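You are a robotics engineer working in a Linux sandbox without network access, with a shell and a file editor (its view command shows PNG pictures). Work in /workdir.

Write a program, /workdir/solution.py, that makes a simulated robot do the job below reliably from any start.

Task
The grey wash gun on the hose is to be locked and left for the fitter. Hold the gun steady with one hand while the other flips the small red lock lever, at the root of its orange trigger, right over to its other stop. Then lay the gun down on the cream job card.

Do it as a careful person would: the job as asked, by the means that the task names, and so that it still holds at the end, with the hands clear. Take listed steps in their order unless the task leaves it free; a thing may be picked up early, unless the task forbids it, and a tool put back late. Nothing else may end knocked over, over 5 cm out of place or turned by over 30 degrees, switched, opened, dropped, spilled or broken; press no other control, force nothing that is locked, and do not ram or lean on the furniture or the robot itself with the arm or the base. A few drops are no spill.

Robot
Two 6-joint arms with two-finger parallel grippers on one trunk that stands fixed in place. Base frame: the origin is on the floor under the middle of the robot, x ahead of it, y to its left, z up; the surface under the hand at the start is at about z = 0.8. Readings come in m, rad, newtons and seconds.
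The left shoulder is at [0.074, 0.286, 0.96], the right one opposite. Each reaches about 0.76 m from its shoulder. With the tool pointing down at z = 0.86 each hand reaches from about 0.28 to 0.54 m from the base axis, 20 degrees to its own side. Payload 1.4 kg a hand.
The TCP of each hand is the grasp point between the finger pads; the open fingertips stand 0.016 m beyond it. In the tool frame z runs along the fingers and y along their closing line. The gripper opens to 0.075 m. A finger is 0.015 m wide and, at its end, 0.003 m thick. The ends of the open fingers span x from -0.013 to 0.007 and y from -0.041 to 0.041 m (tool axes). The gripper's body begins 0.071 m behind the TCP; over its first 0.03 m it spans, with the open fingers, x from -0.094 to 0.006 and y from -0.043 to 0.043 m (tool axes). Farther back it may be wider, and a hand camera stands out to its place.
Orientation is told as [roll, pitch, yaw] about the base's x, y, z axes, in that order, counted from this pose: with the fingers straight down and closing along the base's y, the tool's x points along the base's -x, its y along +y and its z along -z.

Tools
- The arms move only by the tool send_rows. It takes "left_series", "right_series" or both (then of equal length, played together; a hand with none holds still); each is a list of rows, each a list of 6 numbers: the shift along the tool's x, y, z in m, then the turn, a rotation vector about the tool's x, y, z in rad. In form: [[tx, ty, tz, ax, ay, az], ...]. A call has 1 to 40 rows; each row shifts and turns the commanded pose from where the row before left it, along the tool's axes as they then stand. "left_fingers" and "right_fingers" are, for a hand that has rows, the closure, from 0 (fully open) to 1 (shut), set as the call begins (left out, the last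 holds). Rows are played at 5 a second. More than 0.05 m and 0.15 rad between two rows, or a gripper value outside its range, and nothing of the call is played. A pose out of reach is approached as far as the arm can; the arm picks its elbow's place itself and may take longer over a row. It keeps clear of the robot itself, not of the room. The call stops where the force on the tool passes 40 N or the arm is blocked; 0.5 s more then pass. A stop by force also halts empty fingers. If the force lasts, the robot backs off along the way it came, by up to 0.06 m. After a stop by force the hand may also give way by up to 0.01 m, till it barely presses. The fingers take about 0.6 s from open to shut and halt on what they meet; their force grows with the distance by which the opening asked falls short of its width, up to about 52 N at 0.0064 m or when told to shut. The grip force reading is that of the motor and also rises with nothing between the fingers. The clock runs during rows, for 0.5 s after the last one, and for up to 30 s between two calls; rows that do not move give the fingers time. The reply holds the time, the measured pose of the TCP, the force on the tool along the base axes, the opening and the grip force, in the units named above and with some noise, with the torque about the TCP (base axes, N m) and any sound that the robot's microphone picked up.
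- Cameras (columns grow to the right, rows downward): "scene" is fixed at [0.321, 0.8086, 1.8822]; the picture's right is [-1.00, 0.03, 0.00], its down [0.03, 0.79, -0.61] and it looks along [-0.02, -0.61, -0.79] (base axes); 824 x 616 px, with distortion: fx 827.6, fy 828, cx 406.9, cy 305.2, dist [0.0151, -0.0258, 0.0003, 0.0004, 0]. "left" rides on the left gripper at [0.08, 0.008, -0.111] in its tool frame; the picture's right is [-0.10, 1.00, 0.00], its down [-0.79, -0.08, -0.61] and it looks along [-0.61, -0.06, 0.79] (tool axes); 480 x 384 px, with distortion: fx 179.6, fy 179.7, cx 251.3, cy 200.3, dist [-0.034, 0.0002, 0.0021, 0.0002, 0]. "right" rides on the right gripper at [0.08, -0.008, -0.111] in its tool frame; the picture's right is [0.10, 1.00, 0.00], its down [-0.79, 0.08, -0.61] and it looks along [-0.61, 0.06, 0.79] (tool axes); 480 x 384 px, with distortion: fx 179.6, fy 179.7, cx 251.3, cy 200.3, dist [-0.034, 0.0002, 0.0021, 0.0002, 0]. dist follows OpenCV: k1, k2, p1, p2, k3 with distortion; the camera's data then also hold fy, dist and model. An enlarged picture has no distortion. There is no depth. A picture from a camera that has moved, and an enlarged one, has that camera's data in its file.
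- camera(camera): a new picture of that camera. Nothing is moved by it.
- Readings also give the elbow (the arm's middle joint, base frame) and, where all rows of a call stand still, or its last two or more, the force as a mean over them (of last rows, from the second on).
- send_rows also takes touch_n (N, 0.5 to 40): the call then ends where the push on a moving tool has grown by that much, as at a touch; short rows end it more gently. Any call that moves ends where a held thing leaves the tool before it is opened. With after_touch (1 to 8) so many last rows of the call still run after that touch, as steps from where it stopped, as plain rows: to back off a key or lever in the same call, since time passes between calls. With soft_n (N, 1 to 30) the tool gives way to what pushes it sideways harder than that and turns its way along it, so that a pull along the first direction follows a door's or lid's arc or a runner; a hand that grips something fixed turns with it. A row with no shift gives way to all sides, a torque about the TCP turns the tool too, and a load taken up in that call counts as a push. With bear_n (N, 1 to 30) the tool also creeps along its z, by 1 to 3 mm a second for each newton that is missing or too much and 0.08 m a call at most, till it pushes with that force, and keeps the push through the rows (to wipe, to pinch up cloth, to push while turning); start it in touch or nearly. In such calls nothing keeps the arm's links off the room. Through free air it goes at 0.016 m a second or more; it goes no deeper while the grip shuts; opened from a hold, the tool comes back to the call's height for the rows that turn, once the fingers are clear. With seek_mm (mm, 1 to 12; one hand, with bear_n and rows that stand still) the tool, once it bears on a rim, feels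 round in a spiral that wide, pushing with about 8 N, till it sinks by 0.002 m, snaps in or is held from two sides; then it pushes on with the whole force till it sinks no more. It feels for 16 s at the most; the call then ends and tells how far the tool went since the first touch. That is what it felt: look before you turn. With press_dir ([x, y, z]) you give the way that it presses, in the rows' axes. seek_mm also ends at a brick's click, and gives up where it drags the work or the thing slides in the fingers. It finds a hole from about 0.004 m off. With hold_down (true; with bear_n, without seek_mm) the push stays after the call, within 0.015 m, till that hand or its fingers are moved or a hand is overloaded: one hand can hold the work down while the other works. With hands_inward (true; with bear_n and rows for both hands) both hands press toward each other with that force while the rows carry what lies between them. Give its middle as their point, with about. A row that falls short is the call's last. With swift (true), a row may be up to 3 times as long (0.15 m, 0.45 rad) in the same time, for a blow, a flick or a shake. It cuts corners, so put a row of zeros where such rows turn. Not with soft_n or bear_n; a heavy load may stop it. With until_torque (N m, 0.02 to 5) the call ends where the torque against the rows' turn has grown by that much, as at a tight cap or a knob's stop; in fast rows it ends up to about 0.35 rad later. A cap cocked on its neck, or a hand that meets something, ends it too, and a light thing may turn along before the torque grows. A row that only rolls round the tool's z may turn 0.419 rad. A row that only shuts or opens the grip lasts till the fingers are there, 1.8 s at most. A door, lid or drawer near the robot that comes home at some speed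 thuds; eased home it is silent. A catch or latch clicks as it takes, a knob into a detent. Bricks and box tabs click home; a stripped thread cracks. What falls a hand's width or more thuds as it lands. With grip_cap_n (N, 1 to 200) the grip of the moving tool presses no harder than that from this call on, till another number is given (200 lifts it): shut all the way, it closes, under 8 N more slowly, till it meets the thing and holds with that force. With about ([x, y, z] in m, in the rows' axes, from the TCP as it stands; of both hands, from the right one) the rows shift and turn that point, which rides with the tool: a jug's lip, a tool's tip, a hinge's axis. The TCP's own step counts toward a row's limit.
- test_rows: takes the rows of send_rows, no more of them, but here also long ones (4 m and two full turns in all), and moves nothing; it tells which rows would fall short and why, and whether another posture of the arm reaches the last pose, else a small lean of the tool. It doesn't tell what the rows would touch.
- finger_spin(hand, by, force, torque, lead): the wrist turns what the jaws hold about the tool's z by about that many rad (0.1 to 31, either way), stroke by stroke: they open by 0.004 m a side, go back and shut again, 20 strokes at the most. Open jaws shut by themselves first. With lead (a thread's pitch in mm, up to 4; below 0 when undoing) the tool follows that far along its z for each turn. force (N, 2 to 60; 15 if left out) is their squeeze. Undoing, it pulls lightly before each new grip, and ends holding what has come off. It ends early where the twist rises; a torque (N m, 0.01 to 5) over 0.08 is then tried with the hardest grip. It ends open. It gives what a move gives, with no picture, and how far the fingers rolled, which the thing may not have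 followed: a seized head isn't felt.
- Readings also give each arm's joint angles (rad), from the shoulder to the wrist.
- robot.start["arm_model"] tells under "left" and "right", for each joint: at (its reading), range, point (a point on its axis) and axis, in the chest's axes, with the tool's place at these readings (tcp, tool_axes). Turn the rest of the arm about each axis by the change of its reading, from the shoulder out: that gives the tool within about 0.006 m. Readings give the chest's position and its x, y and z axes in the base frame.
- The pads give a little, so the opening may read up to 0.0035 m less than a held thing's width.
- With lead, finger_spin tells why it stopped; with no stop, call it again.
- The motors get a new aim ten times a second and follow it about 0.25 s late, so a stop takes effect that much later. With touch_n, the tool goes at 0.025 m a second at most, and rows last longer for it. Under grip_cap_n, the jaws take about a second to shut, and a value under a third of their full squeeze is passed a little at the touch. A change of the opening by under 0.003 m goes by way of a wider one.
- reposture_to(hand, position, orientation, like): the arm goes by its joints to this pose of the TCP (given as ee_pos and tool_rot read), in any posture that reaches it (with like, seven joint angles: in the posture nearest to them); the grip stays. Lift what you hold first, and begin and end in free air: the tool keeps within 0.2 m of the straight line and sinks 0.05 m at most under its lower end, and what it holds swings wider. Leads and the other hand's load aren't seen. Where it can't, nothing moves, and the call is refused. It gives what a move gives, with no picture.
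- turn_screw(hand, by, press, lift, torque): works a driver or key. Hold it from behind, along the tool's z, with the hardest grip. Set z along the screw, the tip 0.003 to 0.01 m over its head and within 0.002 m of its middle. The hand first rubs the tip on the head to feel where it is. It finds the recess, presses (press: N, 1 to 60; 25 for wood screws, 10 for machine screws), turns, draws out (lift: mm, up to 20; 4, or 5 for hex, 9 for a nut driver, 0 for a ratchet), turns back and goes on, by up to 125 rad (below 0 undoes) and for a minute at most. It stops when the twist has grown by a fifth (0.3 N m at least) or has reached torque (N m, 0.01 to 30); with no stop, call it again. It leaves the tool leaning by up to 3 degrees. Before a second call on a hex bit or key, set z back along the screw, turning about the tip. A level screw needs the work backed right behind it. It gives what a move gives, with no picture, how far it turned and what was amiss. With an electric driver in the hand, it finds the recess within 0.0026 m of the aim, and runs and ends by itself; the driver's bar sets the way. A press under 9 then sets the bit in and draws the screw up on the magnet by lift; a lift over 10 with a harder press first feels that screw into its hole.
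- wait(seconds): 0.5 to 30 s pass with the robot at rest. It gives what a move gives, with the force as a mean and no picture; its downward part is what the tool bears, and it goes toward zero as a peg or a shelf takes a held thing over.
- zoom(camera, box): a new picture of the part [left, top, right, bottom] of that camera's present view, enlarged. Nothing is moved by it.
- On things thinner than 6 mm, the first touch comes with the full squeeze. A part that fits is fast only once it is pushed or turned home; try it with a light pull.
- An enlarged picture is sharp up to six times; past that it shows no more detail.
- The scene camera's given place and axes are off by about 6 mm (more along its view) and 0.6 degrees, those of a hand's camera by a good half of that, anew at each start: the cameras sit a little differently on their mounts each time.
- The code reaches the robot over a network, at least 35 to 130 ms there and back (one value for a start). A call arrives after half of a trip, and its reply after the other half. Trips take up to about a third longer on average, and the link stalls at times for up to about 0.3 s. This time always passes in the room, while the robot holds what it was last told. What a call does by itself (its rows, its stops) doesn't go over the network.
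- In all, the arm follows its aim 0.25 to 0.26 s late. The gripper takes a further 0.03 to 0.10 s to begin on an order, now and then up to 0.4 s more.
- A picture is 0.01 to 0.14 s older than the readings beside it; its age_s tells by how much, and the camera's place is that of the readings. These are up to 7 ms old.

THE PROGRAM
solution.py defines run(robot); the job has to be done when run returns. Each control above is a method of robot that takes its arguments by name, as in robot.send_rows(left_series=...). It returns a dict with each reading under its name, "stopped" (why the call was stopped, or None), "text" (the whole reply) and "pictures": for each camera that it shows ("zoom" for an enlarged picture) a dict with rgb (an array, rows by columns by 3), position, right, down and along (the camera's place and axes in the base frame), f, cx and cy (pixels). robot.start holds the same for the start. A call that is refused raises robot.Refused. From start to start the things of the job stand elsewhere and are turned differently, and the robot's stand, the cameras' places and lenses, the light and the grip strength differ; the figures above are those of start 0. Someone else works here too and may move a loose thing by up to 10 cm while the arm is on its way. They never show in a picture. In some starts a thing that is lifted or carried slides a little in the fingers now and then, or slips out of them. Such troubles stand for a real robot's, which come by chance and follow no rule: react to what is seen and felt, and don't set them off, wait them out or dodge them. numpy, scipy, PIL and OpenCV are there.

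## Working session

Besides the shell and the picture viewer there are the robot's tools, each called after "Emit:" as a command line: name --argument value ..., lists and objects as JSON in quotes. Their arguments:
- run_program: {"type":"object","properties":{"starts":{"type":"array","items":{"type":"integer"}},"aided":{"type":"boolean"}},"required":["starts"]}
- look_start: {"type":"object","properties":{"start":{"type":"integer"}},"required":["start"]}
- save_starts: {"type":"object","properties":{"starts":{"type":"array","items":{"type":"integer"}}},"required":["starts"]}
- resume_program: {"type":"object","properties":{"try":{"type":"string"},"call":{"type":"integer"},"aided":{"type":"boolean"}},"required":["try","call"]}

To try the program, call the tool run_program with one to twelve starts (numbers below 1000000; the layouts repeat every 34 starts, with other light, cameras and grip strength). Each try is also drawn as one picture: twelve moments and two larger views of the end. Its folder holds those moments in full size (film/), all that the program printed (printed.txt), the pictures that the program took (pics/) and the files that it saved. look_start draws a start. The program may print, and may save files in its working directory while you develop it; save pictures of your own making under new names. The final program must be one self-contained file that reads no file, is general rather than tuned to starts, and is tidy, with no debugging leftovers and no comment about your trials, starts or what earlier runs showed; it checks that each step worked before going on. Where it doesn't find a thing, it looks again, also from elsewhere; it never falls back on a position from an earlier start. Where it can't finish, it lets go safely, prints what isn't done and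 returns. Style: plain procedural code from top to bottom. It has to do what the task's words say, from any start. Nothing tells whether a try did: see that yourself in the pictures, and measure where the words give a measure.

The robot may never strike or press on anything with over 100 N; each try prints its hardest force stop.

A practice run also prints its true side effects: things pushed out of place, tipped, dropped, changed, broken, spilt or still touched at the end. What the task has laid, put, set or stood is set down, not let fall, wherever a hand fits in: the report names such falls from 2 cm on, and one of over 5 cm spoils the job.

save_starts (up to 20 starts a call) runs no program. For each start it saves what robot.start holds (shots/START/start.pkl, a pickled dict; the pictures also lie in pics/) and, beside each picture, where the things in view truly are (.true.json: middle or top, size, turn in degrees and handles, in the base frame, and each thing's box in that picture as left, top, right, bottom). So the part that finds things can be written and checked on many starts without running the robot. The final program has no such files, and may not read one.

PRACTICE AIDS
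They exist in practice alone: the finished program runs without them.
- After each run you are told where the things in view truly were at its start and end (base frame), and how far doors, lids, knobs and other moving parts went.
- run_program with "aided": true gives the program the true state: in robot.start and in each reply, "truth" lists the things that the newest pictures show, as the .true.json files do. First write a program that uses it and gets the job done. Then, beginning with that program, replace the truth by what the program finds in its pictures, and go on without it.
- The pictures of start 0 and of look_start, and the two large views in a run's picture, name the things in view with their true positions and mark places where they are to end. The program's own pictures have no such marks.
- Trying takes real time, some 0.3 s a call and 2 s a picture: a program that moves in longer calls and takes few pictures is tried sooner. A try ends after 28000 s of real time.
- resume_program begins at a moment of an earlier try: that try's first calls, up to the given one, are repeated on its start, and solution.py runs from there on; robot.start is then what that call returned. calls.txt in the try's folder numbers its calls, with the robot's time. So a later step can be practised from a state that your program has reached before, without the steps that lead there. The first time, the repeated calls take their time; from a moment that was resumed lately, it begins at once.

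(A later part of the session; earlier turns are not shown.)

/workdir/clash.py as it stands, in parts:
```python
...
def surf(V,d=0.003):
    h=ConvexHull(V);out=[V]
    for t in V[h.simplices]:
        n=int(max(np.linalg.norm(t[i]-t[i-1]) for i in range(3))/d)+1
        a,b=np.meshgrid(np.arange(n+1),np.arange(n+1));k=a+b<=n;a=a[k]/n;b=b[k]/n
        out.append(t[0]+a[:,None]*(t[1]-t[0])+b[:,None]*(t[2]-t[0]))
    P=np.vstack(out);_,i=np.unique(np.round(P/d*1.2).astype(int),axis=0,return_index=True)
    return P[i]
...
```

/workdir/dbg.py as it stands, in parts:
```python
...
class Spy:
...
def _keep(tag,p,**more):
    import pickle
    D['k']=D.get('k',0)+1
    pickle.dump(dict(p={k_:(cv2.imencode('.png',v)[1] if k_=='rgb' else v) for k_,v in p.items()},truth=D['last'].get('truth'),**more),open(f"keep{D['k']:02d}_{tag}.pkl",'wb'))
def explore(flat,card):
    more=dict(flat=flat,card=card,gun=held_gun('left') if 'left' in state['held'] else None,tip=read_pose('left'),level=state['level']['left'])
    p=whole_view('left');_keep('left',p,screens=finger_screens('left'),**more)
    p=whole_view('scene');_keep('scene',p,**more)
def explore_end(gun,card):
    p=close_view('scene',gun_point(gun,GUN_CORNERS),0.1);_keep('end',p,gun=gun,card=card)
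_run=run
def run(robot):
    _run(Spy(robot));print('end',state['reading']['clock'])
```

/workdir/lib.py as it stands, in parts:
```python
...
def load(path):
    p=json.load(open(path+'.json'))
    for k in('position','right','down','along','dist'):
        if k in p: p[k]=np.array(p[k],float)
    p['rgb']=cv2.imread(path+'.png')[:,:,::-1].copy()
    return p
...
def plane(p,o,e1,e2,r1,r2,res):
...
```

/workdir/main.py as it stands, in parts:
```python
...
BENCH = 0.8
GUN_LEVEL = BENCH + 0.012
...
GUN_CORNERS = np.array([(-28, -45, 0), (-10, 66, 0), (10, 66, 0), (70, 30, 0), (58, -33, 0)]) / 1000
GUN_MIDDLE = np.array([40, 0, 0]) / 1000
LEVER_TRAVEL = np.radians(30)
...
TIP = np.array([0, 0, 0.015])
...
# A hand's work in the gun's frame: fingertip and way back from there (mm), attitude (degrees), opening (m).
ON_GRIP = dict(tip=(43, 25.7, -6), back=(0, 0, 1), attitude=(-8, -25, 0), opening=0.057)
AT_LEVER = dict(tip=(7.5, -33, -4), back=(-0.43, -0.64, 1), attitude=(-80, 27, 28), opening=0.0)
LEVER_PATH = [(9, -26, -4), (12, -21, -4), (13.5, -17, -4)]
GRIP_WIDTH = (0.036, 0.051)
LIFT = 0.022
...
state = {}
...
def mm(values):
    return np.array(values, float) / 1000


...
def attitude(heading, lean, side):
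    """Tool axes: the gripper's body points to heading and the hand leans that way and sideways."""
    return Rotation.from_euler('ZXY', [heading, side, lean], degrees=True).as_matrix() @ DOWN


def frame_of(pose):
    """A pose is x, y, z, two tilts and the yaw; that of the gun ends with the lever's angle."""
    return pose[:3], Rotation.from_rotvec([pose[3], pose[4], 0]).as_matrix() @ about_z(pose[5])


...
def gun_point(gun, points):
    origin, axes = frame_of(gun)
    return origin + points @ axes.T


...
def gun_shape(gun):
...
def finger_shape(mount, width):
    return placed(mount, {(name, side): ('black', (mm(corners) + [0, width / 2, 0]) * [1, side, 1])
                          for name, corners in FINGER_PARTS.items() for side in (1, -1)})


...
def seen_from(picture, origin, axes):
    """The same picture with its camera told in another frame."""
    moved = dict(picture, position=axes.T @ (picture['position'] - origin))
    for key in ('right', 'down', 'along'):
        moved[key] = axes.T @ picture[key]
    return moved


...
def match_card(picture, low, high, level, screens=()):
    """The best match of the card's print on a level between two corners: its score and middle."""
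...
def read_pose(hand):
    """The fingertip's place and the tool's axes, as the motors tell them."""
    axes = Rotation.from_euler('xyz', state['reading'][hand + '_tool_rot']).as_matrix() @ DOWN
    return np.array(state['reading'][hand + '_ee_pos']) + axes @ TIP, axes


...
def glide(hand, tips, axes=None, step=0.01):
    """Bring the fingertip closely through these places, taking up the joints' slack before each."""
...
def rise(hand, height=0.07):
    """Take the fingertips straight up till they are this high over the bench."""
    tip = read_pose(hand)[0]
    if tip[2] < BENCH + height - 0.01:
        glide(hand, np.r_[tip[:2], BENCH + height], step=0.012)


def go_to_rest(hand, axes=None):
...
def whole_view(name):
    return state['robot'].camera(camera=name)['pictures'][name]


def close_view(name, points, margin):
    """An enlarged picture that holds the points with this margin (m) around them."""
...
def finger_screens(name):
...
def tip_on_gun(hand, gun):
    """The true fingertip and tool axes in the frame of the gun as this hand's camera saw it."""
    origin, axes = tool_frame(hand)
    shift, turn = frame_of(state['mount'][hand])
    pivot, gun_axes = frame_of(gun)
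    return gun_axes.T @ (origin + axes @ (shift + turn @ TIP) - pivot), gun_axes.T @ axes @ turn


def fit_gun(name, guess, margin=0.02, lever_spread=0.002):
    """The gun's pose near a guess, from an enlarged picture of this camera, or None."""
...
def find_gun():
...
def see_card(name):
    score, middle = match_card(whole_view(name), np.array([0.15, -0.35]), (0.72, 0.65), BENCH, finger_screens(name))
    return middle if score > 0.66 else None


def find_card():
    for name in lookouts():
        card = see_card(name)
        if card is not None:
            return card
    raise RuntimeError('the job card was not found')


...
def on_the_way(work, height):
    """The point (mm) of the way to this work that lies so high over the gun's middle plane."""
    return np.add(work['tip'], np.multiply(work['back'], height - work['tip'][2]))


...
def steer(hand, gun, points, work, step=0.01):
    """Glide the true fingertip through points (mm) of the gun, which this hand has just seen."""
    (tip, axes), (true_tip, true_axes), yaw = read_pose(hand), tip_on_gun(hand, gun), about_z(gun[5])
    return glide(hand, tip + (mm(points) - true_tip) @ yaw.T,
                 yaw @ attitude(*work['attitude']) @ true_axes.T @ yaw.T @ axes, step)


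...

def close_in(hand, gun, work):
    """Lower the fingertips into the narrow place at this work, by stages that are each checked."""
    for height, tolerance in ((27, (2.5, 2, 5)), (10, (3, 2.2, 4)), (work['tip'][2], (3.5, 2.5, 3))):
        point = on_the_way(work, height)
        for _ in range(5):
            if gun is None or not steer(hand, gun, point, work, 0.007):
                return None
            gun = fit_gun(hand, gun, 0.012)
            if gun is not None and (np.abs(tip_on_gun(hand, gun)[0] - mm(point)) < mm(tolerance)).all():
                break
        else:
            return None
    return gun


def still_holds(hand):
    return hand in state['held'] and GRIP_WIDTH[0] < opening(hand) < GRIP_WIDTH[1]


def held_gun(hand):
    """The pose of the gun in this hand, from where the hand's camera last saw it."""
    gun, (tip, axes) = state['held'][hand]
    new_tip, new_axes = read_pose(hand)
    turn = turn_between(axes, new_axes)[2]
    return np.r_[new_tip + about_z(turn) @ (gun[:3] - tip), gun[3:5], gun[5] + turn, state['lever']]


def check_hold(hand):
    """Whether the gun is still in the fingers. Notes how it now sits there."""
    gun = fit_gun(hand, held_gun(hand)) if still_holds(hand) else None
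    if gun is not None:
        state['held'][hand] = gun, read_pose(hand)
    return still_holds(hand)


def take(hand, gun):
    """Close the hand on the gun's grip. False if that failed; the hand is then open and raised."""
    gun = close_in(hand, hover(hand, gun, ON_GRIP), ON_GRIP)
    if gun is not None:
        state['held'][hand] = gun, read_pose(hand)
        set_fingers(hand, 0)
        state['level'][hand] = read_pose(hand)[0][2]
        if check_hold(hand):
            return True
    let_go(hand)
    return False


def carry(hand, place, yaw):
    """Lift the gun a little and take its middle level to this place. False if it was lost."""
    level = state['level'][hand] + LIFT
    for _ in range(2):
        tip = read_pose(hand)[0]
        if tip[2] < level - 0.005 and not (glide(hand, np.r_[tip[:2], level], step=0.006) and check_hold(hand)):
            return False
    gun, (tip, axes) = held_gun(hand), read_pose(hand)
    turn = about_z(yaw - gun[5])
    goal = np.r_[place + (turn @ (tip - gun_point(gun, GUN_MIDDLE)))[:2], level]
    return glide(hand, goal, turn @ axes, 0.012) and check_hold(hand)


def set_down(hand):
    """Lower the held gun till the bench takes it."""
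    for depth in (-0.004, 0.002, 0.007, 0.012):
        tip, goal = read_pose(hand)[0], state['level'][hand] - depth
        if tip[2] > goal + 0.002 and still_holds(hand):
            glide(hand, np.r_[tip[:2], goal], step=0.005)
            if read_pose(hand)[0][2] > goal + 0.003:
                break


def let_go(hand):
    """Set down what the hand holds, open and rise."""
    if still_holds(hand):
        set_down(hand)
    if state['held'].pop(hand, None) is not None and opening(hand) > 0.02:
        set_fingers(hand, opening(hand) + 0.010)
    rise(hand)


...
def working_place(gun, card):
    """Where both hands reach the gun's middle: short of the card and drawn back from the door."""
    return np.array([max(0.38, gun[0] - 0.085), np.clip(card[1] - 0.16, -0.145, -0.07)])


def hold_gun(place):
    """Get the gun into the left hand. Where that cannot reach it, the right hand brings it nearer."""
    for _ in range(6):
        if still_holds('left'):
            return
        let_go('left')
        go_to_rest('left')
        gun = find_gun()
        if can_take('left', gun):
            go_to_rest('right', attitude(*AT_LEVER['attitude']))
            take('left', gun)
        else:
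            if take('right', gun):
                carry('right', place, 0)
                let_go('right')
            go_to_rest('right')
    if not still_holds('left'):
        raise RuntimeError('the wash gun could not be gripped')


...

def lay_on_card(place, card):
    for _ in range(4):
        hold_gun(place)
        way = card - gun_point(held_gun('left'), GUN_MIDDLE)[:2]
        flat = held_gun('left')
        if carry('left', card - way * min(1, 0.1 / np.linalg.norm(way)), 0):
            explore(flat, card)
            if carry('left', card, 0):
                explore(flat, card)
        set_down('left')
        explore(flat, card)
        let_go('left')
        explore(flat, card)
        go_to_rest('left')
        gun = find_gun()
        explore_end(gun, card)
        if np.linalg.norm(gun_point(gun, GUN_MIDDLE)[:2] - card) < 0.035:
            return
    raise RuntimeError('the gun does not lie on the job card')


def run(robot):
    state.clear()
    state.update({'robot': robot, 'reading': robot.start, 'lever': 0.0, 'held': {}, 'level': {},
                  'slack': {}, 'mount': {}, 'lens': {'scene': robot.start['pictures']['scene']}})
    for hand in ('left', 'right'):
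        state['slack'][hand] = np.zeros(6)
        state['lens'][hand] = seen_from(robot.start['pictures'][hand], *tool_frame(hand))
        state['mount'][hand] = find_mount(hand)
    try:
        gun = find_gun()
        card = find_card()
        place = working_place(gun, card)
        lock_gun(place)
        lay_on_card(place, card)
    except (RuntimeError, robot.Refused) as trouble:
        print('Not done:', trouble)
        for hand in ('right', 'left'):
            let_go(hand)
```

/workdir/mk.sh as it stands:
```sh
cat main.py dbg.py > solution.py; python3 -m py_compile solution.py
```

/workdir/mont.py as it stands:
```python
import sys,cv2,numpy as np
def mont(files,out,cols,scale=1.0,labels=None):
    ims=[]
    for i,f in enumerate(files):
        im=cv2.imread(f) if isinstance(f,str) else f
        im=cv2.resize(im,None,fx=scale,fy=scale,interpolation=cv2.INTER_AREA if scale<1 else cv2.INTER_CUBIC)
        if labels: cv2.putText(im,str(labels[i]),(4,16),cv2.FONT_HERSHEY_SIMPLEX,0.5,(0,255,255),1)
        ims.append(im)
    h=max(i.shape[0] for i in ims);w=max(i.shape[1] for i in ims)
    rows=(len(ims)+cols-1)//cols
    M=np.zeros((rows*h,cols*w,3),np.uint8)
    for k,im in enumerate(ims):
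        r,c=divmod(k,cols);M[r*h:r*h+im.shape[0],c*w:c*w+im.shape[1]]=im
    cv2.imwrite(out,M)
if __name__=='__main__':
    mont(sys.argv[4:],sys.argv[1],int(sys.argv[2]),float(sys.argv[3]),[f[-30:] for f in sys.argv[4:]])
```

View /workdir/runs/010_start18/film.png

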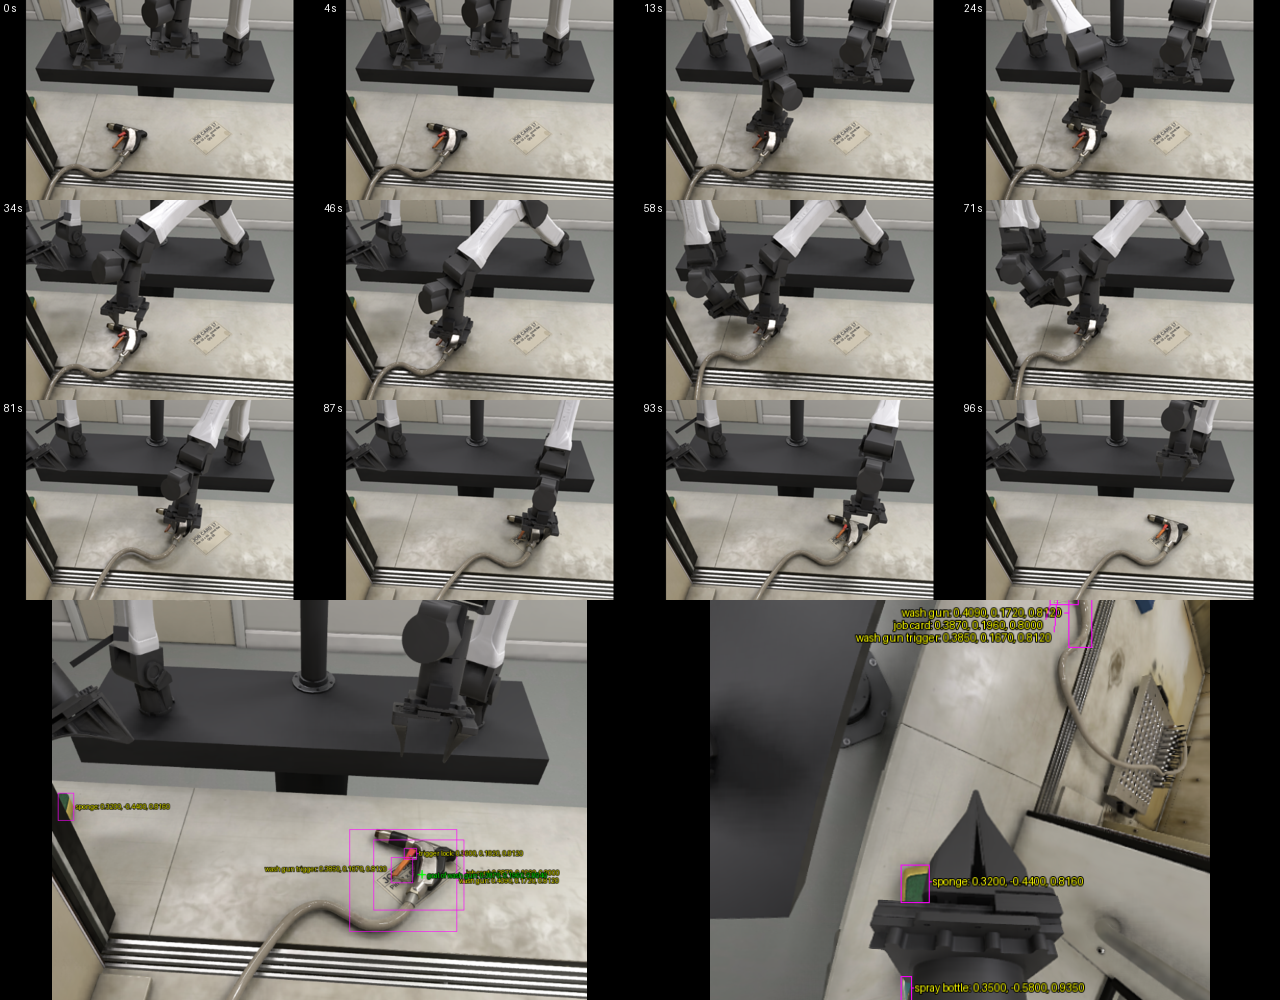

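```bash
cd /workdir; cat shots/18/pics/000_scene.true.json | head -c 1500; echo; cat > t.py <<'EOF'
from clash import *
np.set_printoptions(precision=1,suppress=True,linewidth=190)
G=gun_shape(np.r_[np.zeros(6),0.0])
EQ={k:ConvexHull(v[1]).equations for k,v in G.items()}
G2=gun_shape(np.r_[np.zeros(6),LEVER_TRAVEL]);EQ['lever']=ConvexHull(G2['lever'][1]).equations
def dist(P,k):
    e=EQ[k]
    return (P@e[:,:3].T+e[:,3]).max(1).min()*1000
for head in(-8,-14,-20):
  for w in(0.060,0.064):
    FC=np.vstack([surf(V,0.001) for c,V in finger_shape(np.zeros(6),w).values()]);FC=FC[FC[:,2]>-0.02]-TIP
    F=FC@attitude(head,-25,0).T
    print(head,w)
    for x in(42,45,48):
        row=[]
        for y in(21,22,23,24):
            P=F+mm((x,y,-6));Q=P[(P[:,2]<0.013)];I=Q[Q[:,1]<0.02];pin=I[np.abs(I[:,2])<0.002]
            row.append(f"y{y}: trig{dist(P,'trigger'):4.1f} grip{dist(I,'grip'):4.1f} back{dist(P,'back'):4.1f} pinx{pin[:,0].max()*1000:3.0f}")
        print('  ',x,' | '.join(row))
EOF
OMP_NUM_THREADS=1 python3 t.py
cat > kv.py <<'EOF'
import sys,glob,pickle,cv2,os
from mont import mont
fs=sorted(glob.glob(sys.argv[1]+'/keep*.pkl'))
ims=[cv2.resize(cv2.imdecode(pickle.load(open(f,'rb'))['p']['rgb'],1)[:,:,::-1],(520,400),interpolation=cv2.INTER_AREA) for f in fs]
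mont(ims,'/workdir/v/m1.png',3,1,[os.path.basename(f)[4:-4] for f in fs])
EOF
python3 kv.py runs/010_start18
```

```text
{"time_s": 0.0, "things": [{"name": "wash gun", "centre": [0.459, -0.078, 0.811], "size": [0.024, 0.168, 0.191], "yaw": -120.0, "tilt": 90, "foot_top_z": [0.798, 0.825], "box": [188, 378, 373, 548]}, {"name": "trigger lock", "centre": [0.405, -0.078, 0.812], "handles": [[0.412, -0.088, 0.812]], "moves": "turns", "axis": [0.01, 0.01, 1.0], "pivot": [0.399, -0.069, 0.812], "now": 0.0, "shut_open": [0.0, 30.0], "box": [282, 405, 309, 425]}, {"name": "job card", "centre": [0.386, 0.2, 0.8], "size": [0.127, 0.076, 0.0], "yaw": 134.0, "tilt": 0, "foot_top_z": [0.8, 0.8], "box": [499, 369, 637, 481]}, {"name": "wash gun trigger", "centre": [0.436, -0.086, 0.812], "handles": [[0.446, -0.097, 0.812]], "moves": "turns", "axis": [0.01, 0.01, 1.0], "pivot": [0.415, -0.074, 0.812], "now": -0.0, "shut_open": [0.0, 14.0], "box": [265, 420, 302, 464]}, {"name": "sponge", "centre": [0.32, -0.44, 0.816], "corners": [[0.358, -0.478, 0.803], [0.34, -0.39, 0.803], [0.281, -0.402, 0.803], [0.3, -0.49, 0.829]], "top_z": 0.832, "box": [9, 297, 33, 339]}]}
-8 0.06
   42 y21: trig-1.8 grip10.3 back 4.7 pinx 45 | y22: trig-0.9 grip 9.4 back 5.6 pinx 45 | y23: trig-0.3 grip 8.4 back 6.6 pinx 45 | y24: trig 0.2 grip 7.4 back 7.6 pinx 45
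   45 y21: trig-0.6 grip 9.8 back 5.1 pinx 48 | y22: trig-0.0 grip 8.8 back 6.1 pinx 48 | y23: trig 0.8 grip 7.8 back 7.0 pinx 48 | y24: trig 1.4 grip 6.8 back 8.0 pinx 48
   48 y21: trig 0.6 grip 9.2 back 5.6 pinx 51 | y22: trig 1.2 grip 8.3 back 6.5 pinx 51 | y23: trig 1.8 grip 7.3 back 7.5 pinx 51 | y24: trig 2.6 grip 6.3 back 8.5 pinx 51
-8 0.064
   42 y21: trig-3.0 grip12.3 back 6.7 pinx 44 | y22: trig-2.5 grip11.4 back 7.6 pinx 44 | y23: trig-1.8 grip10.4 back 8.6 pinx 44 | y24: trig-1.0 grip 9.4 back 9.6 pinx 44
   45 y21: trig-1.9 grip11.8 back 7.1 pinx 47 | y22: trig-1.3 grip10.8 back 8.1 pinx 47 | y23: trig-0.7 grip 9.8 back 9.0 pinx 47 | y24: trig-0.0 grip 8.8 back10.0 pinx 47
   48 y21: trig-0.9 grip11.2 back 7.5 pinx 50 | y22: trig-0.1 grip10.2 back 8.5 pinx 50 | y23: trig 0.5 grip 9.3 back 9.5 pinx 50 | y24: trig 1.0 grip 8.3 back10.4 pinx 50
-14 0.06
   42 y21: trig-1.8 grip 9.7 back 5.6 pinx 41 | y22: trig-1.0 grip 8.7 back 6.6 pinx 41 | y23: trig-0.4 grip 7.8 back 7.6 pinx 41 | y24: trig 0.2 grip 6.8 back 8.5 pinx 41
   45 y21: trig-0.6 grip 9.2 back 6.4 pinx 44 | y22: trig-0.0 grip 8.2 back 7.3 pinx 44 | y23: trig 0.9 grip 7.2 back 8.3 pinx 44 | y24: trig 1.5 grip 6.3 back 9.3 pinx 44
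   48 y21: trig 0.6 grip 8.6 back 7.3 pinx 47 | y22: trig 1.2 grip 7.7 back 8.3 pinx 47 | y23: trig 1.8 grip 6.7 back 9.2 pinx 47 | y24: trig 2.7 grip 5.7 back10.1 pinx 47
-14 0.064
   42 y21: trig-3.2 grip11.7 back 7.6 pinx 41 | y22: trig-2.6 grip10.7 back 8.6 pinx 41 | y23: trig-1.8 grip 9.8 back 9.6 pinx 41 | y24: trig-1.2 grip 8.8 back10.5 pinx 41
   45 y21: trig-2.1 grip11.1 back 8.4 pinx 44 | y22: trig-1.4 grip10.2 back 9.3 pinx 44 | y23: trig-0.8 grip 9.2 back10.3 pinx 44 | y24: trig-0.0 grip 8.2 back11.3 pinx 44
   48 y21: trig-0.9 grip10.6 back 9.3 pinx 47 | y22: trig-0.2 grip 9.6 back10.2 pinx 47 | y23: trig 0.4 grip 8.7 back11.2 pinx 47 | y24: trig 1.0 grip 7.7 back12.1 pinx 47
-20 0.06
   42 y21: trig-1.5 grip 8.0 back 6.1 pinx 38 | y22: trig-0.9 grip 7.0 back 7.0 pinx 38 | y23: trig-0.1 grip 6.1 back 8.0 pinx 38 | y24: trig 0.7 grip 5.1 back 8.9 pinx 38
   45 y21: trig-0.2 grip 7.5 back 7.1 pinx 41 | y22: trig 0.4 grip 6.5 back 8.0 pinx 41 | y23: trig 1.0 grip 5.6 back 8.9 pinx 41 | y24: trig 1.7 grip 4.6 back 9.9 pinx 41
   48 y21: trig 0.9 grip 6.9 back 8.1 pinx 44 | y22: trig 1.7 grip 5.9 back 9.0 pinx 44 | y23: trig 2.3 grip 5.0 back 9.9 pinx 44 | y24: trig 2.9 grip 4.0 back10.9 pinx 44
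-20 0.064
   42 y21: trig-3.0 grip 9.9 back 8.1 pinx 37 | y22: trig-2.4 grip 8.9 back 9.0 pinx 37 | y23: trig-1.7 grip 8.0 back10.0 pinx 37 | y24: trig-1.0 grip 7.0 back10.9 pinx 37
   45 y21: trig-1.8 grip 9.4 back 9.0 pinx 40 | y22: trig-1.1 grip 8.4 back10.0 pinx 40 | y23: trig-0.5 grip 7.5 back10.9 pinx 40 | y24: trig 0.2 grip 6.5 back11.8 pinx 40
   48 y21: trig-0.7 grip 8.8 back10.1 pinx 43 | y22: trig-0.0 grip 7.8 back11.0 pinx 43 | y23: trig 0.8 grip 6.9 back11.9 pinx 43 | y24: trig 1.4 grip 5.9 back12.9 pinx 43
```

View /workdir/v/m1.png

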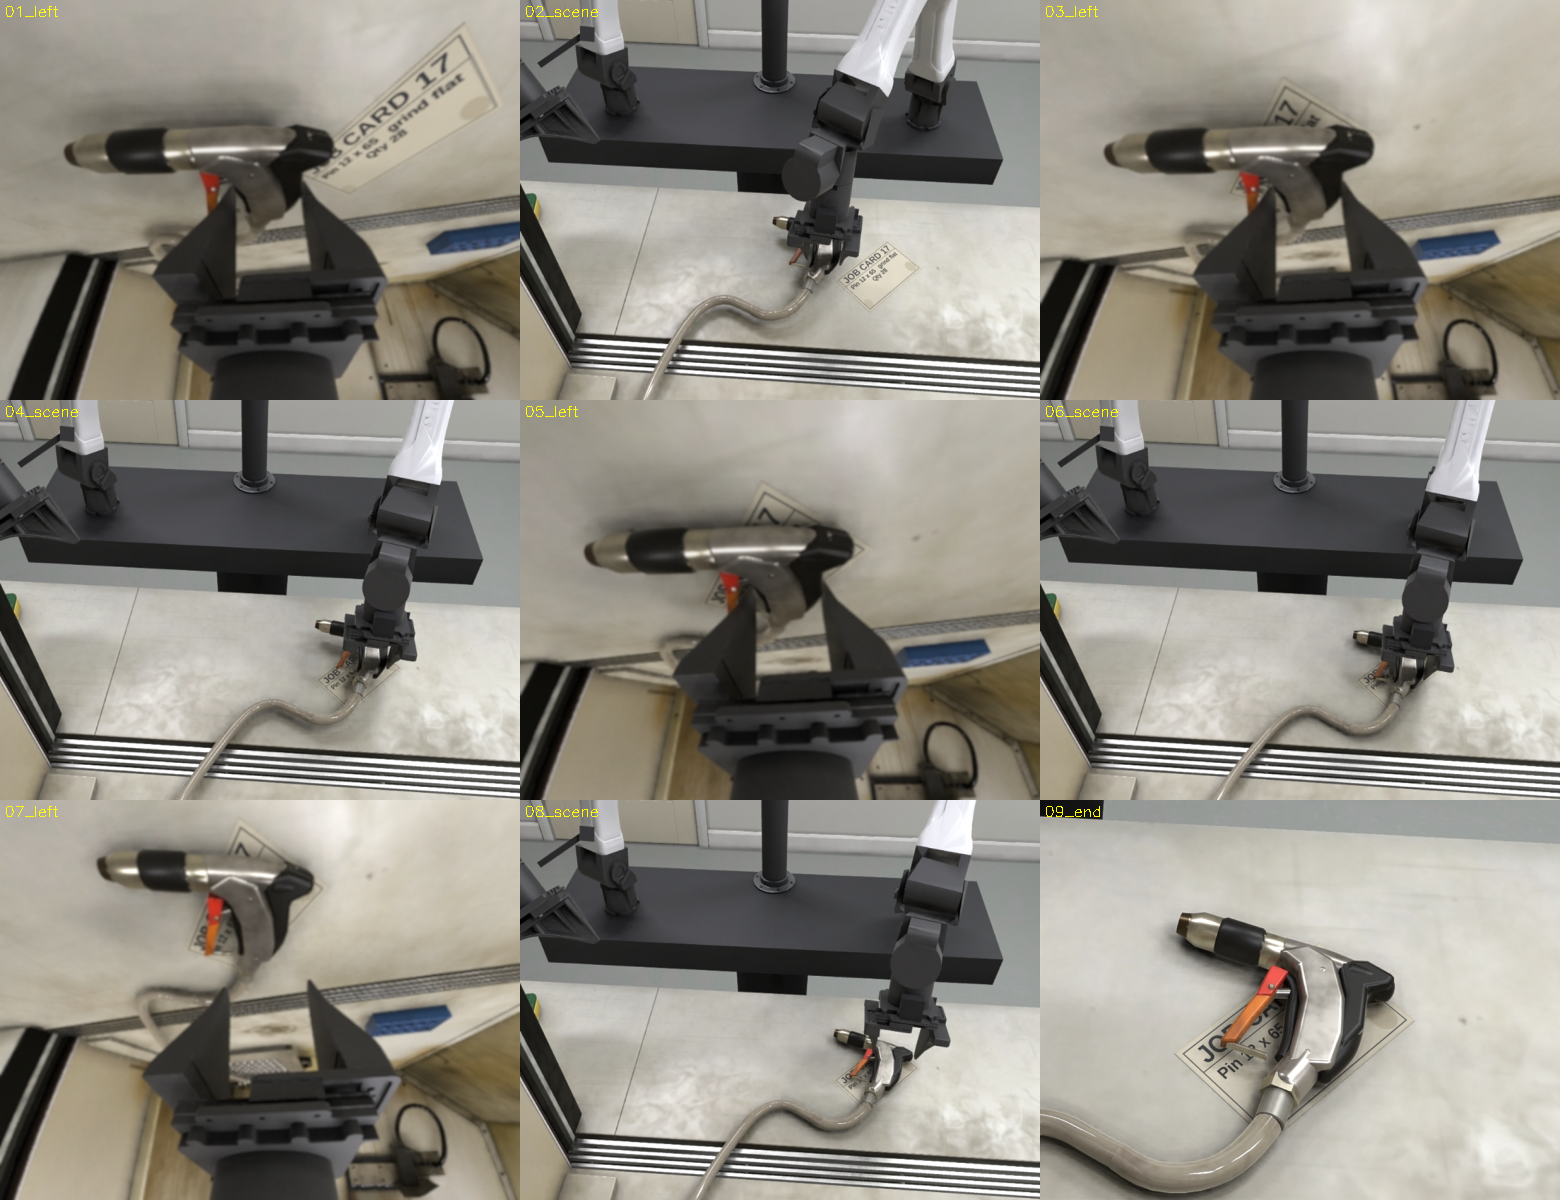

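```bash
cd /workdir; cat > t.py <<'EOF'
import pickle,cv2,numpy as np,main as M
from lib import plane
from mont import mont
ims=[]
for f in('runs/010_start18/fit01.pkl','runs/010_start18/fit35.pkl','runs/010_start18/fit23.pkl','runs/009_start18/fit13.pkl'):
    d=pickle.load(open(f,'rb'));p=d['p'];p['rgb']=cv2.imdecode(p['rgb'],1)
    o,A=M.frame_of(d['x'])
    for z in(0.0,0.006):
        ims.append(plane(p,o+z*A[:,2],A[:,1],A[:,0],(-0.04,0.02),(-0.012,0.07),0.00015))
mont(ims,'v/m1.png',4,1)
EOF
python3 t.py; cat mont.py
```

```text
import sys,cv2,numpy as np
def mont(files,out,cols,scale=1.0,labels=None):
    ims=[]
    for i,f in enumerate(files):
        im=cv2.imread(f) if isinstance(f,str) else f
        im=cv2.resize(im,None,fx=scale,fy=scale,interpolation=cv2.INTER_AREA if scale<1 else cv2.INTER_CUBIC)
        if labels: cv2.putText(im,str(labels[i]),(4,16),cv2.FONT_HERSHEY_SIMPLEX,0.5,(0,255,255),1)
        ims.append(im)
    h=max(i.shape[0] for i in ims);w=max(i.shape[1] for i in ims)
    rows=(len(ims)+cols-1)//cols
    M=np.zeros((rows*h,cols*w,3),np.uint8)
    for k,im in enumerate(ims):
        r,c=divmod(k,cols);M[r*h:r*h+im.shape[0],c*w:c*w+im.shape[1]]=im
    cv2.imwrite(out,M)
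if __name__=='__main__':
    mont(sys.argv[4:],sys.argv[1],int(sys.argv[2]),float(sys.argv[3]),[f[-30:] for f in sys.argv[4:]])
```

View /workdir/v/m1.png

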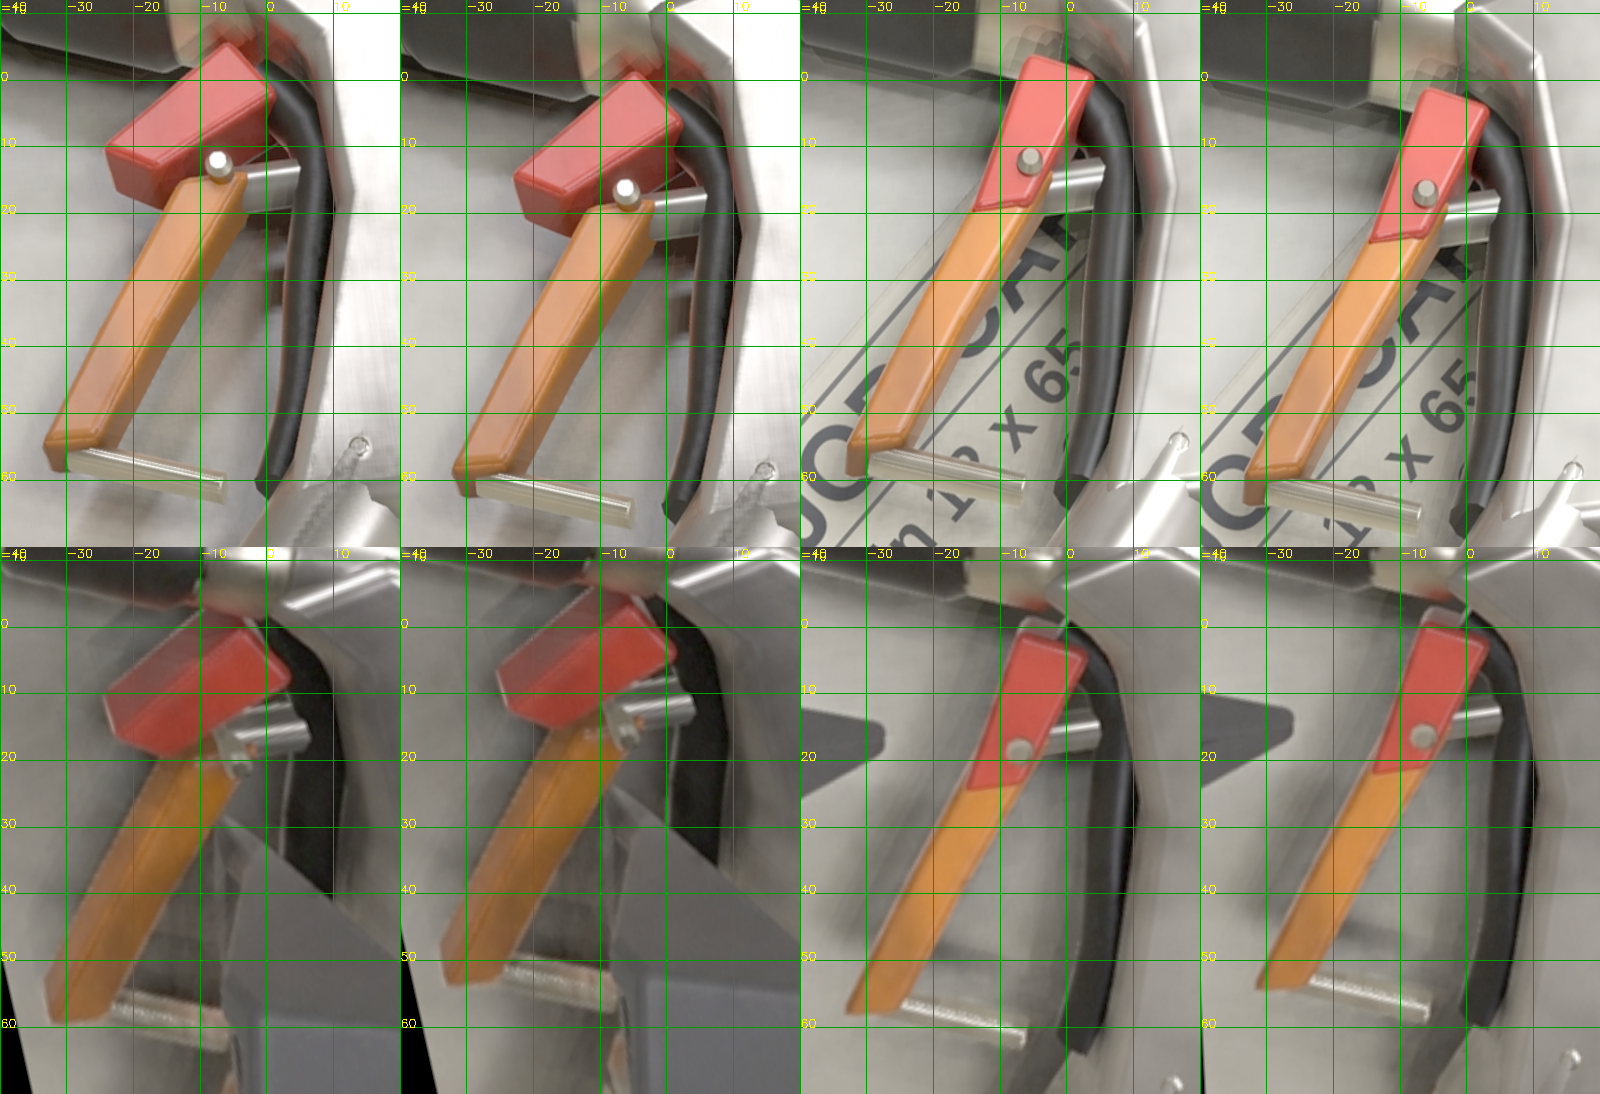

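```bash
cd /workdir; cat > t.py <<'EOF'
import pickle,cv2,numpy as np,main as M,glob
np.set_printoptions(precision=1,suppress=True,linewidth=190)
flat=np.r_[0.399,-0.0574,0.8058,np.radians([1.3,3.0]),0]
for f in sorted(glob.glob('runs/010_start18/keep*.pkl')):
    d=pickle.load(open(f,'rb'));p=d['p'];p['rgb']=cv2.imdecode(p['rgb'],1)
    T={t['name']:t for t in d['truth']}
    tr=(np.subtract(T['job card']['centre'],T['trigger lock']['pivot'])*1000)[:2] if 'job card' in T and 'trigger lock' in T else None
    g=d['gun']
    if 'left' in f and g is not None:
        o,A=M.frame_of(np.r_[g[:2],flat[2:]])
        scr=[(c-o)@A for c in d['screens']+[c for _,c in M.gun_shape(g).values()]]
        s,c=M.match_card(M.seen_from(p,o,A),np.array([-0.15,-0.12]),(0.25,0.3),-0.012,scr)
        print(f,round(s,2),c*1000,'true',tr)
    elif 'scene' in f:
        s,c=M.match_card(p,np.array([0.15,-0.35]),(0.72,0.65),0.8);print(f,round(s,2),c*1000,T.get('job card',{}).get('centre'))
    elif 'end' in f:
        g=d['gun'];s,c=M.match_card(p,g[:2]-0.15,g[:2]+0.2,0.8,[c for _,c in M.gun_shape(g).values()]);print(f,round(s,2),c*1000,T.get('job card',{}).get('centre'))
EOF
OMP_NUM_THREADS=1 python3 t.py
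```

```text
runs/010_start18/keep01_left.pkl 0.71 [ 46.3 113.8] true [ 44. 115.]
runs/010_start18/keep02_scene.pkl 0.86 [381.2 196.3] [0.386, 0.2, 0.8]
runs/010_start18/keep03_left.pkl 0.45 [173.8 253.8] true [44. 10.]
runs/010_start18/keep04_scene.pkl 0.57 [518.8   3.8] [0.386, 0.2, 0.8]
runs/010_start18/keep05_left.pkl 0.42 [168.8 223.8] true [37. 12.]
runs/010_start18/keep06_scene.pkl 0.54 [488.8  31.3] [0.386, 0.2, 0.8]
runs/010_start18/keep08_scene.pkl 0.54 [463.8 176.3] [0.387, 0.196, 0.8]
runs/010_start18/keep09_end.pkl 0.51 [445.7 146.7] [0.387, 0.196, 0.8]
```

```bash
cd /workdir; python3 - <<'EOF'
s=open('main.py').read()
def rep(a,b):
    global s
    assert s.count(a)==1,(s.count(a),a)
    s=s.replace(a,b)
rep("ON_GRIP = dict(tip=(43, 25.7, -6), back=(0, 0, 1), attitude=(-8, -25, 0), opening=0.057)","ON_GRIP = dict(tip=(49, 22.7, -6), back=(0, -0.09, 1), attitude=(-10, -25, 0), opening=0.060)")
rep("GRIP_WIDTH = (0.036, 0.051)","GRIP_WIDTH = (0.038, 0.056)")
rep("GUN_MIDDLE = np.array([40, 0, 0]) / 1000","GUN_MIDDLE = np.array([46, 0, 0]) / 1000")
rep('''    tip = read_pose(hand)[0]
    if tip[2] < BENCH + height - 0.01:
        glide(hand, np.r_[tip[:2], BENCH + height], step=0.012)
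''','''    for _ in range(2):
        tip = read_pose(hand)[0]
        if tip[2] < BENCH + height - 0.012:
            glide(hand, np.r_[tip[:2], BENCH + height], step=0.012)
''')
a=s.index('def close_in');b=s.index('def still_holds')
s=s[:a]+'''def close_in(hand, gun, work):
    """Lower the fingertips into the narrow place at this work, by stages that are each checked."""
    for height, tolerance in ((26, (3, 2, 5)), (9, (3, 2.2, 4)), (work['tip'][2], (3.5, 2.5, 3))):
        point, miss = on_the_way(work, height), np.full(3, np.inf)
        for _ in range(5):
            if gun is None or not steer(hand, gun, point, work, 0.007):
                return None
            gun = fit_gun(hand, gun, 0.012)
            if gun is None:
                return None
            before, miss = miss, 1000 * tip_on_gun(hand, gun)[0] - point
            if (np.abs(miss) < tolerance).all():
                break
            if miss[2] > tolerance[2] and abs(before[2] - miss[2]) < 0.7:
                return None
        else:
            return None
    return gun


'''+s[b:]
rep("""        state['level'][hand] = read_pose(hand)[0][2]
        if check_hold(hand):
""","""        if check_hold(hand):
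            state['lying'][hand] = held_gun(hand)
""")
rep("    level = state['level'][hand] + LIFT\n","    level = read_pose(hand)[0][2] - height_held(hand) + LIFT\n")
rep('''def check_hold(hand):''','''def height_held(hand):
    return held_gun(hand)[2] - state['lying'][hand][2]


def check_hold(hand):''')
a=s.index('def set_down');b=s.index('def let_go')
s=s[:a]+'''def set_down(hand):
    """Lower the held gun till the bench takes it."""
    for _ in range(4):
        tip, height = read_pose(hand)[0], height_held(hand)
        if not still_holds(hand) or height < -0.001:
            return
        glide(hand, tip - [0, 0, height + 0.003], step=0.005)
        if height_held(hand) > height - 0.0015:
            return


'''+s[b:]
rep("""    if still_holds(hand):
        set_down(hand)
""","""    if still_holds(hand) and hand in state['lying']:
        set_down(hand)
""")
rep("""        go_to_rest('left')
        gun = find_gun()
        if can_take""","""        go_to_rest('left')
        go_to_rest('right')
        gun = find_gun()
        if can_take""")
rep("""                let_go('right')
            go_to_rest('right')
""","""                let_go('right')
""")
rep("max(0.38, gun[0] - 0.085)","max(0.385, gun[0] - 0.08)")
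rep("'held': {}, 'level': {},","'held': {}, 'lying': {},")
rep('''def find_card():''','''def card_from_hold(hand):
    """The card's middle as the camera of the hand that carries the gun sees it, or None."""
    gun = held_gun(hand)
    origin, axes = frame_of(np.r_[gun[:2], state['lying'][hand][2:5], 0])
    screens = finger_screens(hand) + [corners for _, corners in gun_shape(gun).values()]
    score, middle = match_card(seen_from(whole_view(hand), origin, axes), np.array([-0.16, -0.16]), (0.26, 0.3),
                               BENCH - GUN_LEVEL, [(corners - origin) @ axes for corners in screens])
    return gun[:2] + middle if score > 0.6 else None


def find_card():''')
a=s.index('def lay_on_card');b=s.index('def run(')
s=s[:a]+'''def lay_on_card(place, card):
    for _ in range(4):
        hold_gun(place)
        if not carry('left', card - [0, 0.115], 0):
            continue
        seen = see_card('scene')
        card = card if seen is None else seen
        seen = card_from_hold('left')
        explore(card)
        aim = card if seen is None else seen
        if not carry('left', aim, 0):
            continue
        set_down('left')
        explore(card)
        let_go('left')
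        explore(card)
        go_to_rest('left')
        gun = find_gun()
        explore_end(gun, card)
        if np.linalg.norm(gun_point(gun, GUN_MIDDLE)[:2] - card) < 0.035:
            return
    raise RuntimeError('the gun does not lie on the job card')


'''+s[b:]
open('main.py','w').write(s)
d=open('dbg.py').read()
d=d.replace("def explore(flat,card):","def explore(card):").replace("more=dict(flat=flat,","more=dict(flat=state['lying']['left'],").replace(",level=state['level']['left']","")
d=d.replace("""    _run(Spy(robot));print('end',state['reading']['clock'])""","""    _run(Spy(robot));print('end',state['reading']['clock'])
    import sys
    open('log.txt','w').write(''.join(LOG))
LOG=[]
_print=print
def print(*a):
    t=' '.join(map(str,a));LOG.append(t+'\\n')
    if t.startswith(('Not done','   FAILED','   !!','end')) or 'REJECTED' in t: _print(t[:150])""")
d=d.replace("def explore_end(gun,card):\n","_find_card=find_card\ndef find_card():\n    c=_find_card();_keep('card',close_view('scene',np.array([[*c,BENCH]]),0.1),card=c);return c\ndef explore_end(gun,card):\n")
open('dbg.py','w').write(d)
EOF
sh mk.sh
```

```text
(no output)
```

Emit:
run_program --starts '[0,1,15,14]' --aided true

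```text
start 0: the program ran to its end; ended at 102 s after 105 calls; force stops 0; side effects: none; picture: runs/011_start0/film.png
truly, at the start (base frame, m): wash gun middle [0.459, -0.178, 0.811], turned -120.0 degrees; trigger lock middle [0.405, -0.178, 0.812], turned to 0.0 degrees (shut 0.0, open 30.0); job card middle [0.381, 0.298, 0.8], turned -29.0 degrees; wash gun trigger middle [0.436, -0.186, 0.812], turned to -0.0 degrees (shut 0.0, open 14.0); sponge middle [0.32, -0.54, 0.816]
truly, at the end (base frame, m): wash gun middle [0.397, 0.278, 0.812], turned -126.0 degrees; trigger lock middle [0.347, 0.285, 0.812], turned to 30.0 degrees (shut 0.0, open 30.0); job card middle [0.382, 0.294, 0.8], turned -30.0 degrees; wash gun trigger middle [0.374, 0.272, 0.812], turned to -0.0 degrees (shut 0.0, open 14.0); sponge middle [0.32, -0.54, 0.816]; pin rack middle [0.665, 0.32, 0.812], turned -90.0 degrees; spray bottle middle [0.35, -0.68, 0.935], turned -70.0 degrees
truly, parts that move: trigger lock turns from 0 (shut) to 30 (open) degrees: 0 at the start, 0 to 30 on the way, 30 at the end; wash gun trigger turns from 0 (shut) to 14 (open) degrees: -0 at the start, -0 to -0 on the way, -0 at the end
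end 100.9

start 1: the program ran to its end; ended at 122 s after 113 calls; force stops 0; side effects: none; picture: runs/011_start1/film.png
truly, at the start (base frame, m): wash gun middle [0.559, -0.128, 0.811], turned -120.0 degrees; trigger lock middle [0.505, -0.129, 0.812], turned to 0.0 degrees (shut 0.0, open 30.0); job card middle [0.483, 0.361, 0.8], turned 100.0 degrees; spray bottle trigger middle [0.437, -0.596, 1.025], turned to -0.0 degrees (shut 0.0, open 20.0); sponge middle [0.42, -0.49, 0.816]; spray bottle middle [0.45, -0.63, 0.935], turned -70.0 degrees; wash gun trigger middle [0.536, -0.136, 0.812], turned to -0.0 degrees (shut 0.0, open 14.0)
truly, at the end (base frame, m): wash gun middle [0.498, 0.345, 0.812], turned 173.0 degrees; trigger lock middle [0.449, 0.356, 0.812], turned to 30.0 degrees (shut 0.0, open 30.0); job card middle [0.483, 0.36, 0.8], turned 100.0 degrees; wash gun trigger middle [0.474, 0.34, 0.812], turned to -0.0 degrees (shut 0.0, open 14.0); sponge middle [0.42, -0.49, 0.816]; spray bottle trigger middle [0.437, -0.596, 1.025], turned to -0.0 degrees (shut 0.0, open 20.0); spray bottle middle [0.45, -0.63, 0.935], turned -70.0 degrees
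truly, parts that move: trigger lock turns from 0 (shut) to 30 (open) degrees: 0 at the start, 0 to 30 on the way, 30 at the end; spray bottle trigger turns from 0 (shut) to 20 (open) degrees: -0 at the start, -0 to -0 on the way, -0 at the end; wash gun trigger turns from 0 (shut) to 14 (open) degrees: -0 at the start, -0 to -0 on the way, -0 at the end
end 120.4

start 15: the program ran to its end; ended at 156 s after 159 calls; force stops 0; side effects: none; picture: runs/011_start15/film.png
truly, at the start (base frame, m): wash gun middle [0.509, -0.178, 0.811], turned -120.0 degrees; trigger lock middle [0.455, -0.179, 0.812], turned to 0.0 degrees (shut 0.0, open 30.0); job card middle [0.502, 0.016, 0.8], turned 35.0 degrees; wash gun trigger middle [0.486, -0.186, 0.812], turned to -0.0 degrees (shut 0.0, open 14.0); sponge middle [0.37, -0.54, 0.816]; spray bottle middle [0.4, -0.68, 0.935], turned -70.0 degrees
truly, at the end (base frame, m): wash gun middle [0.388, -0.133, 0.811], turned -110.0 degrees; trigger lock middle [0.339, -0.154, 0.812], turned to 0.0 degrees (shut 0.0, open 30.0); job card middle [0.502, 0.016, 0.8], turned 35.0 degrees; wash gun trigger middle [0.37, -0.149, 0.812], turned to -0.0 degrees (shut 0.0, open 14.0); sponge middle [0.37, -0.54, 0.816]
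truly, parts that move: trigger lock turns from 0 (shut) to 30 (open) degrees: 0 at the start, 0 to 0 on the way, 0 at the end; wash gun trigger turns from 0 (shut) to 14 (open) degrees: -0 at the start, -0 to -0 on the way, -0 at the end
   !! ['stopped in row 6 (right hand): the held thing left the tool; the commanded pose is now the measured one']
   FAILED carry
   FAILED carry
   !! ['stopped in row 2 (right hand): the held thing left the tool; the commanded pose is now the measured one']
   FAILED carry
   !! ['stopped in row 1 (right hand): the held thing left the tool; the commanded pose is now the measured one']
Not done: the wash gun could not be gripped
end 156.1

start 14: the program ran to its end; ended at 82 s after 85 calls; force stops 0; side effects: none; picture: runs/011_start14/film.png
truly, at the start (base frame, m): wash gun middle [0.459, -0.078, 0.811], turned -120.0 degrees; trigger lock middle [0.405, -0.078, 0.812], turned to 0.0 degrees (shut 0.0, open 30.0); job card middle [0.471, 0.339, 0.8], turned -69.0 degrees; wash gun trigger middle [0.436, -0.086, 0.812], turned to -0.0 degrees (shut 0.0, open 14.0); sponge middle [0.32, -0.44, 0.816]; spray bottle trigger middle [0.337, -0.546, 1.025], turned to -0.0 degrees (shut 0.0, open 20.0)
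truly, at the end (base frame, m): wash gun middle [0.494, 0.321, 0.812], turned -137.0 degrees; trigger lock middle [0.448, 0.34, 0.812], turned to 30.0 degrees (shut 0.0, open 30.0); job card middle [0.471, 0.338, 0.8], turned -69.0 degrees; sponge middle [0.32, -0.44, 0.816]; wash gun trigger middle [0.47, 0.32, 0.812], turned to -0.0 degrees (shut 0.0, open 14.0); spray bottle trigger middle [0.337, -0.546, 1.025], turned to -0.0 degrees (shut 0.0, open 20.0); spray bottle middle [0.35, -0.58, 0.935], turned -70.0 degrees
truly, parts that move: trigger lock turns from 0 (shut) to 30 (open) degrees: 0 at the start, 0 to 30 on the way, 30 at the end; wash gun trigger turns from 0 (shut) to 14 (open) degrees: -0 at the start, -0 to -0 on the way, -0 at the end; spray bottle trigger turns from 0 (shut) to 20 (open) degrees: -0 at the start, -0 to -0 on the way, -0 at the end
end 80.3
```

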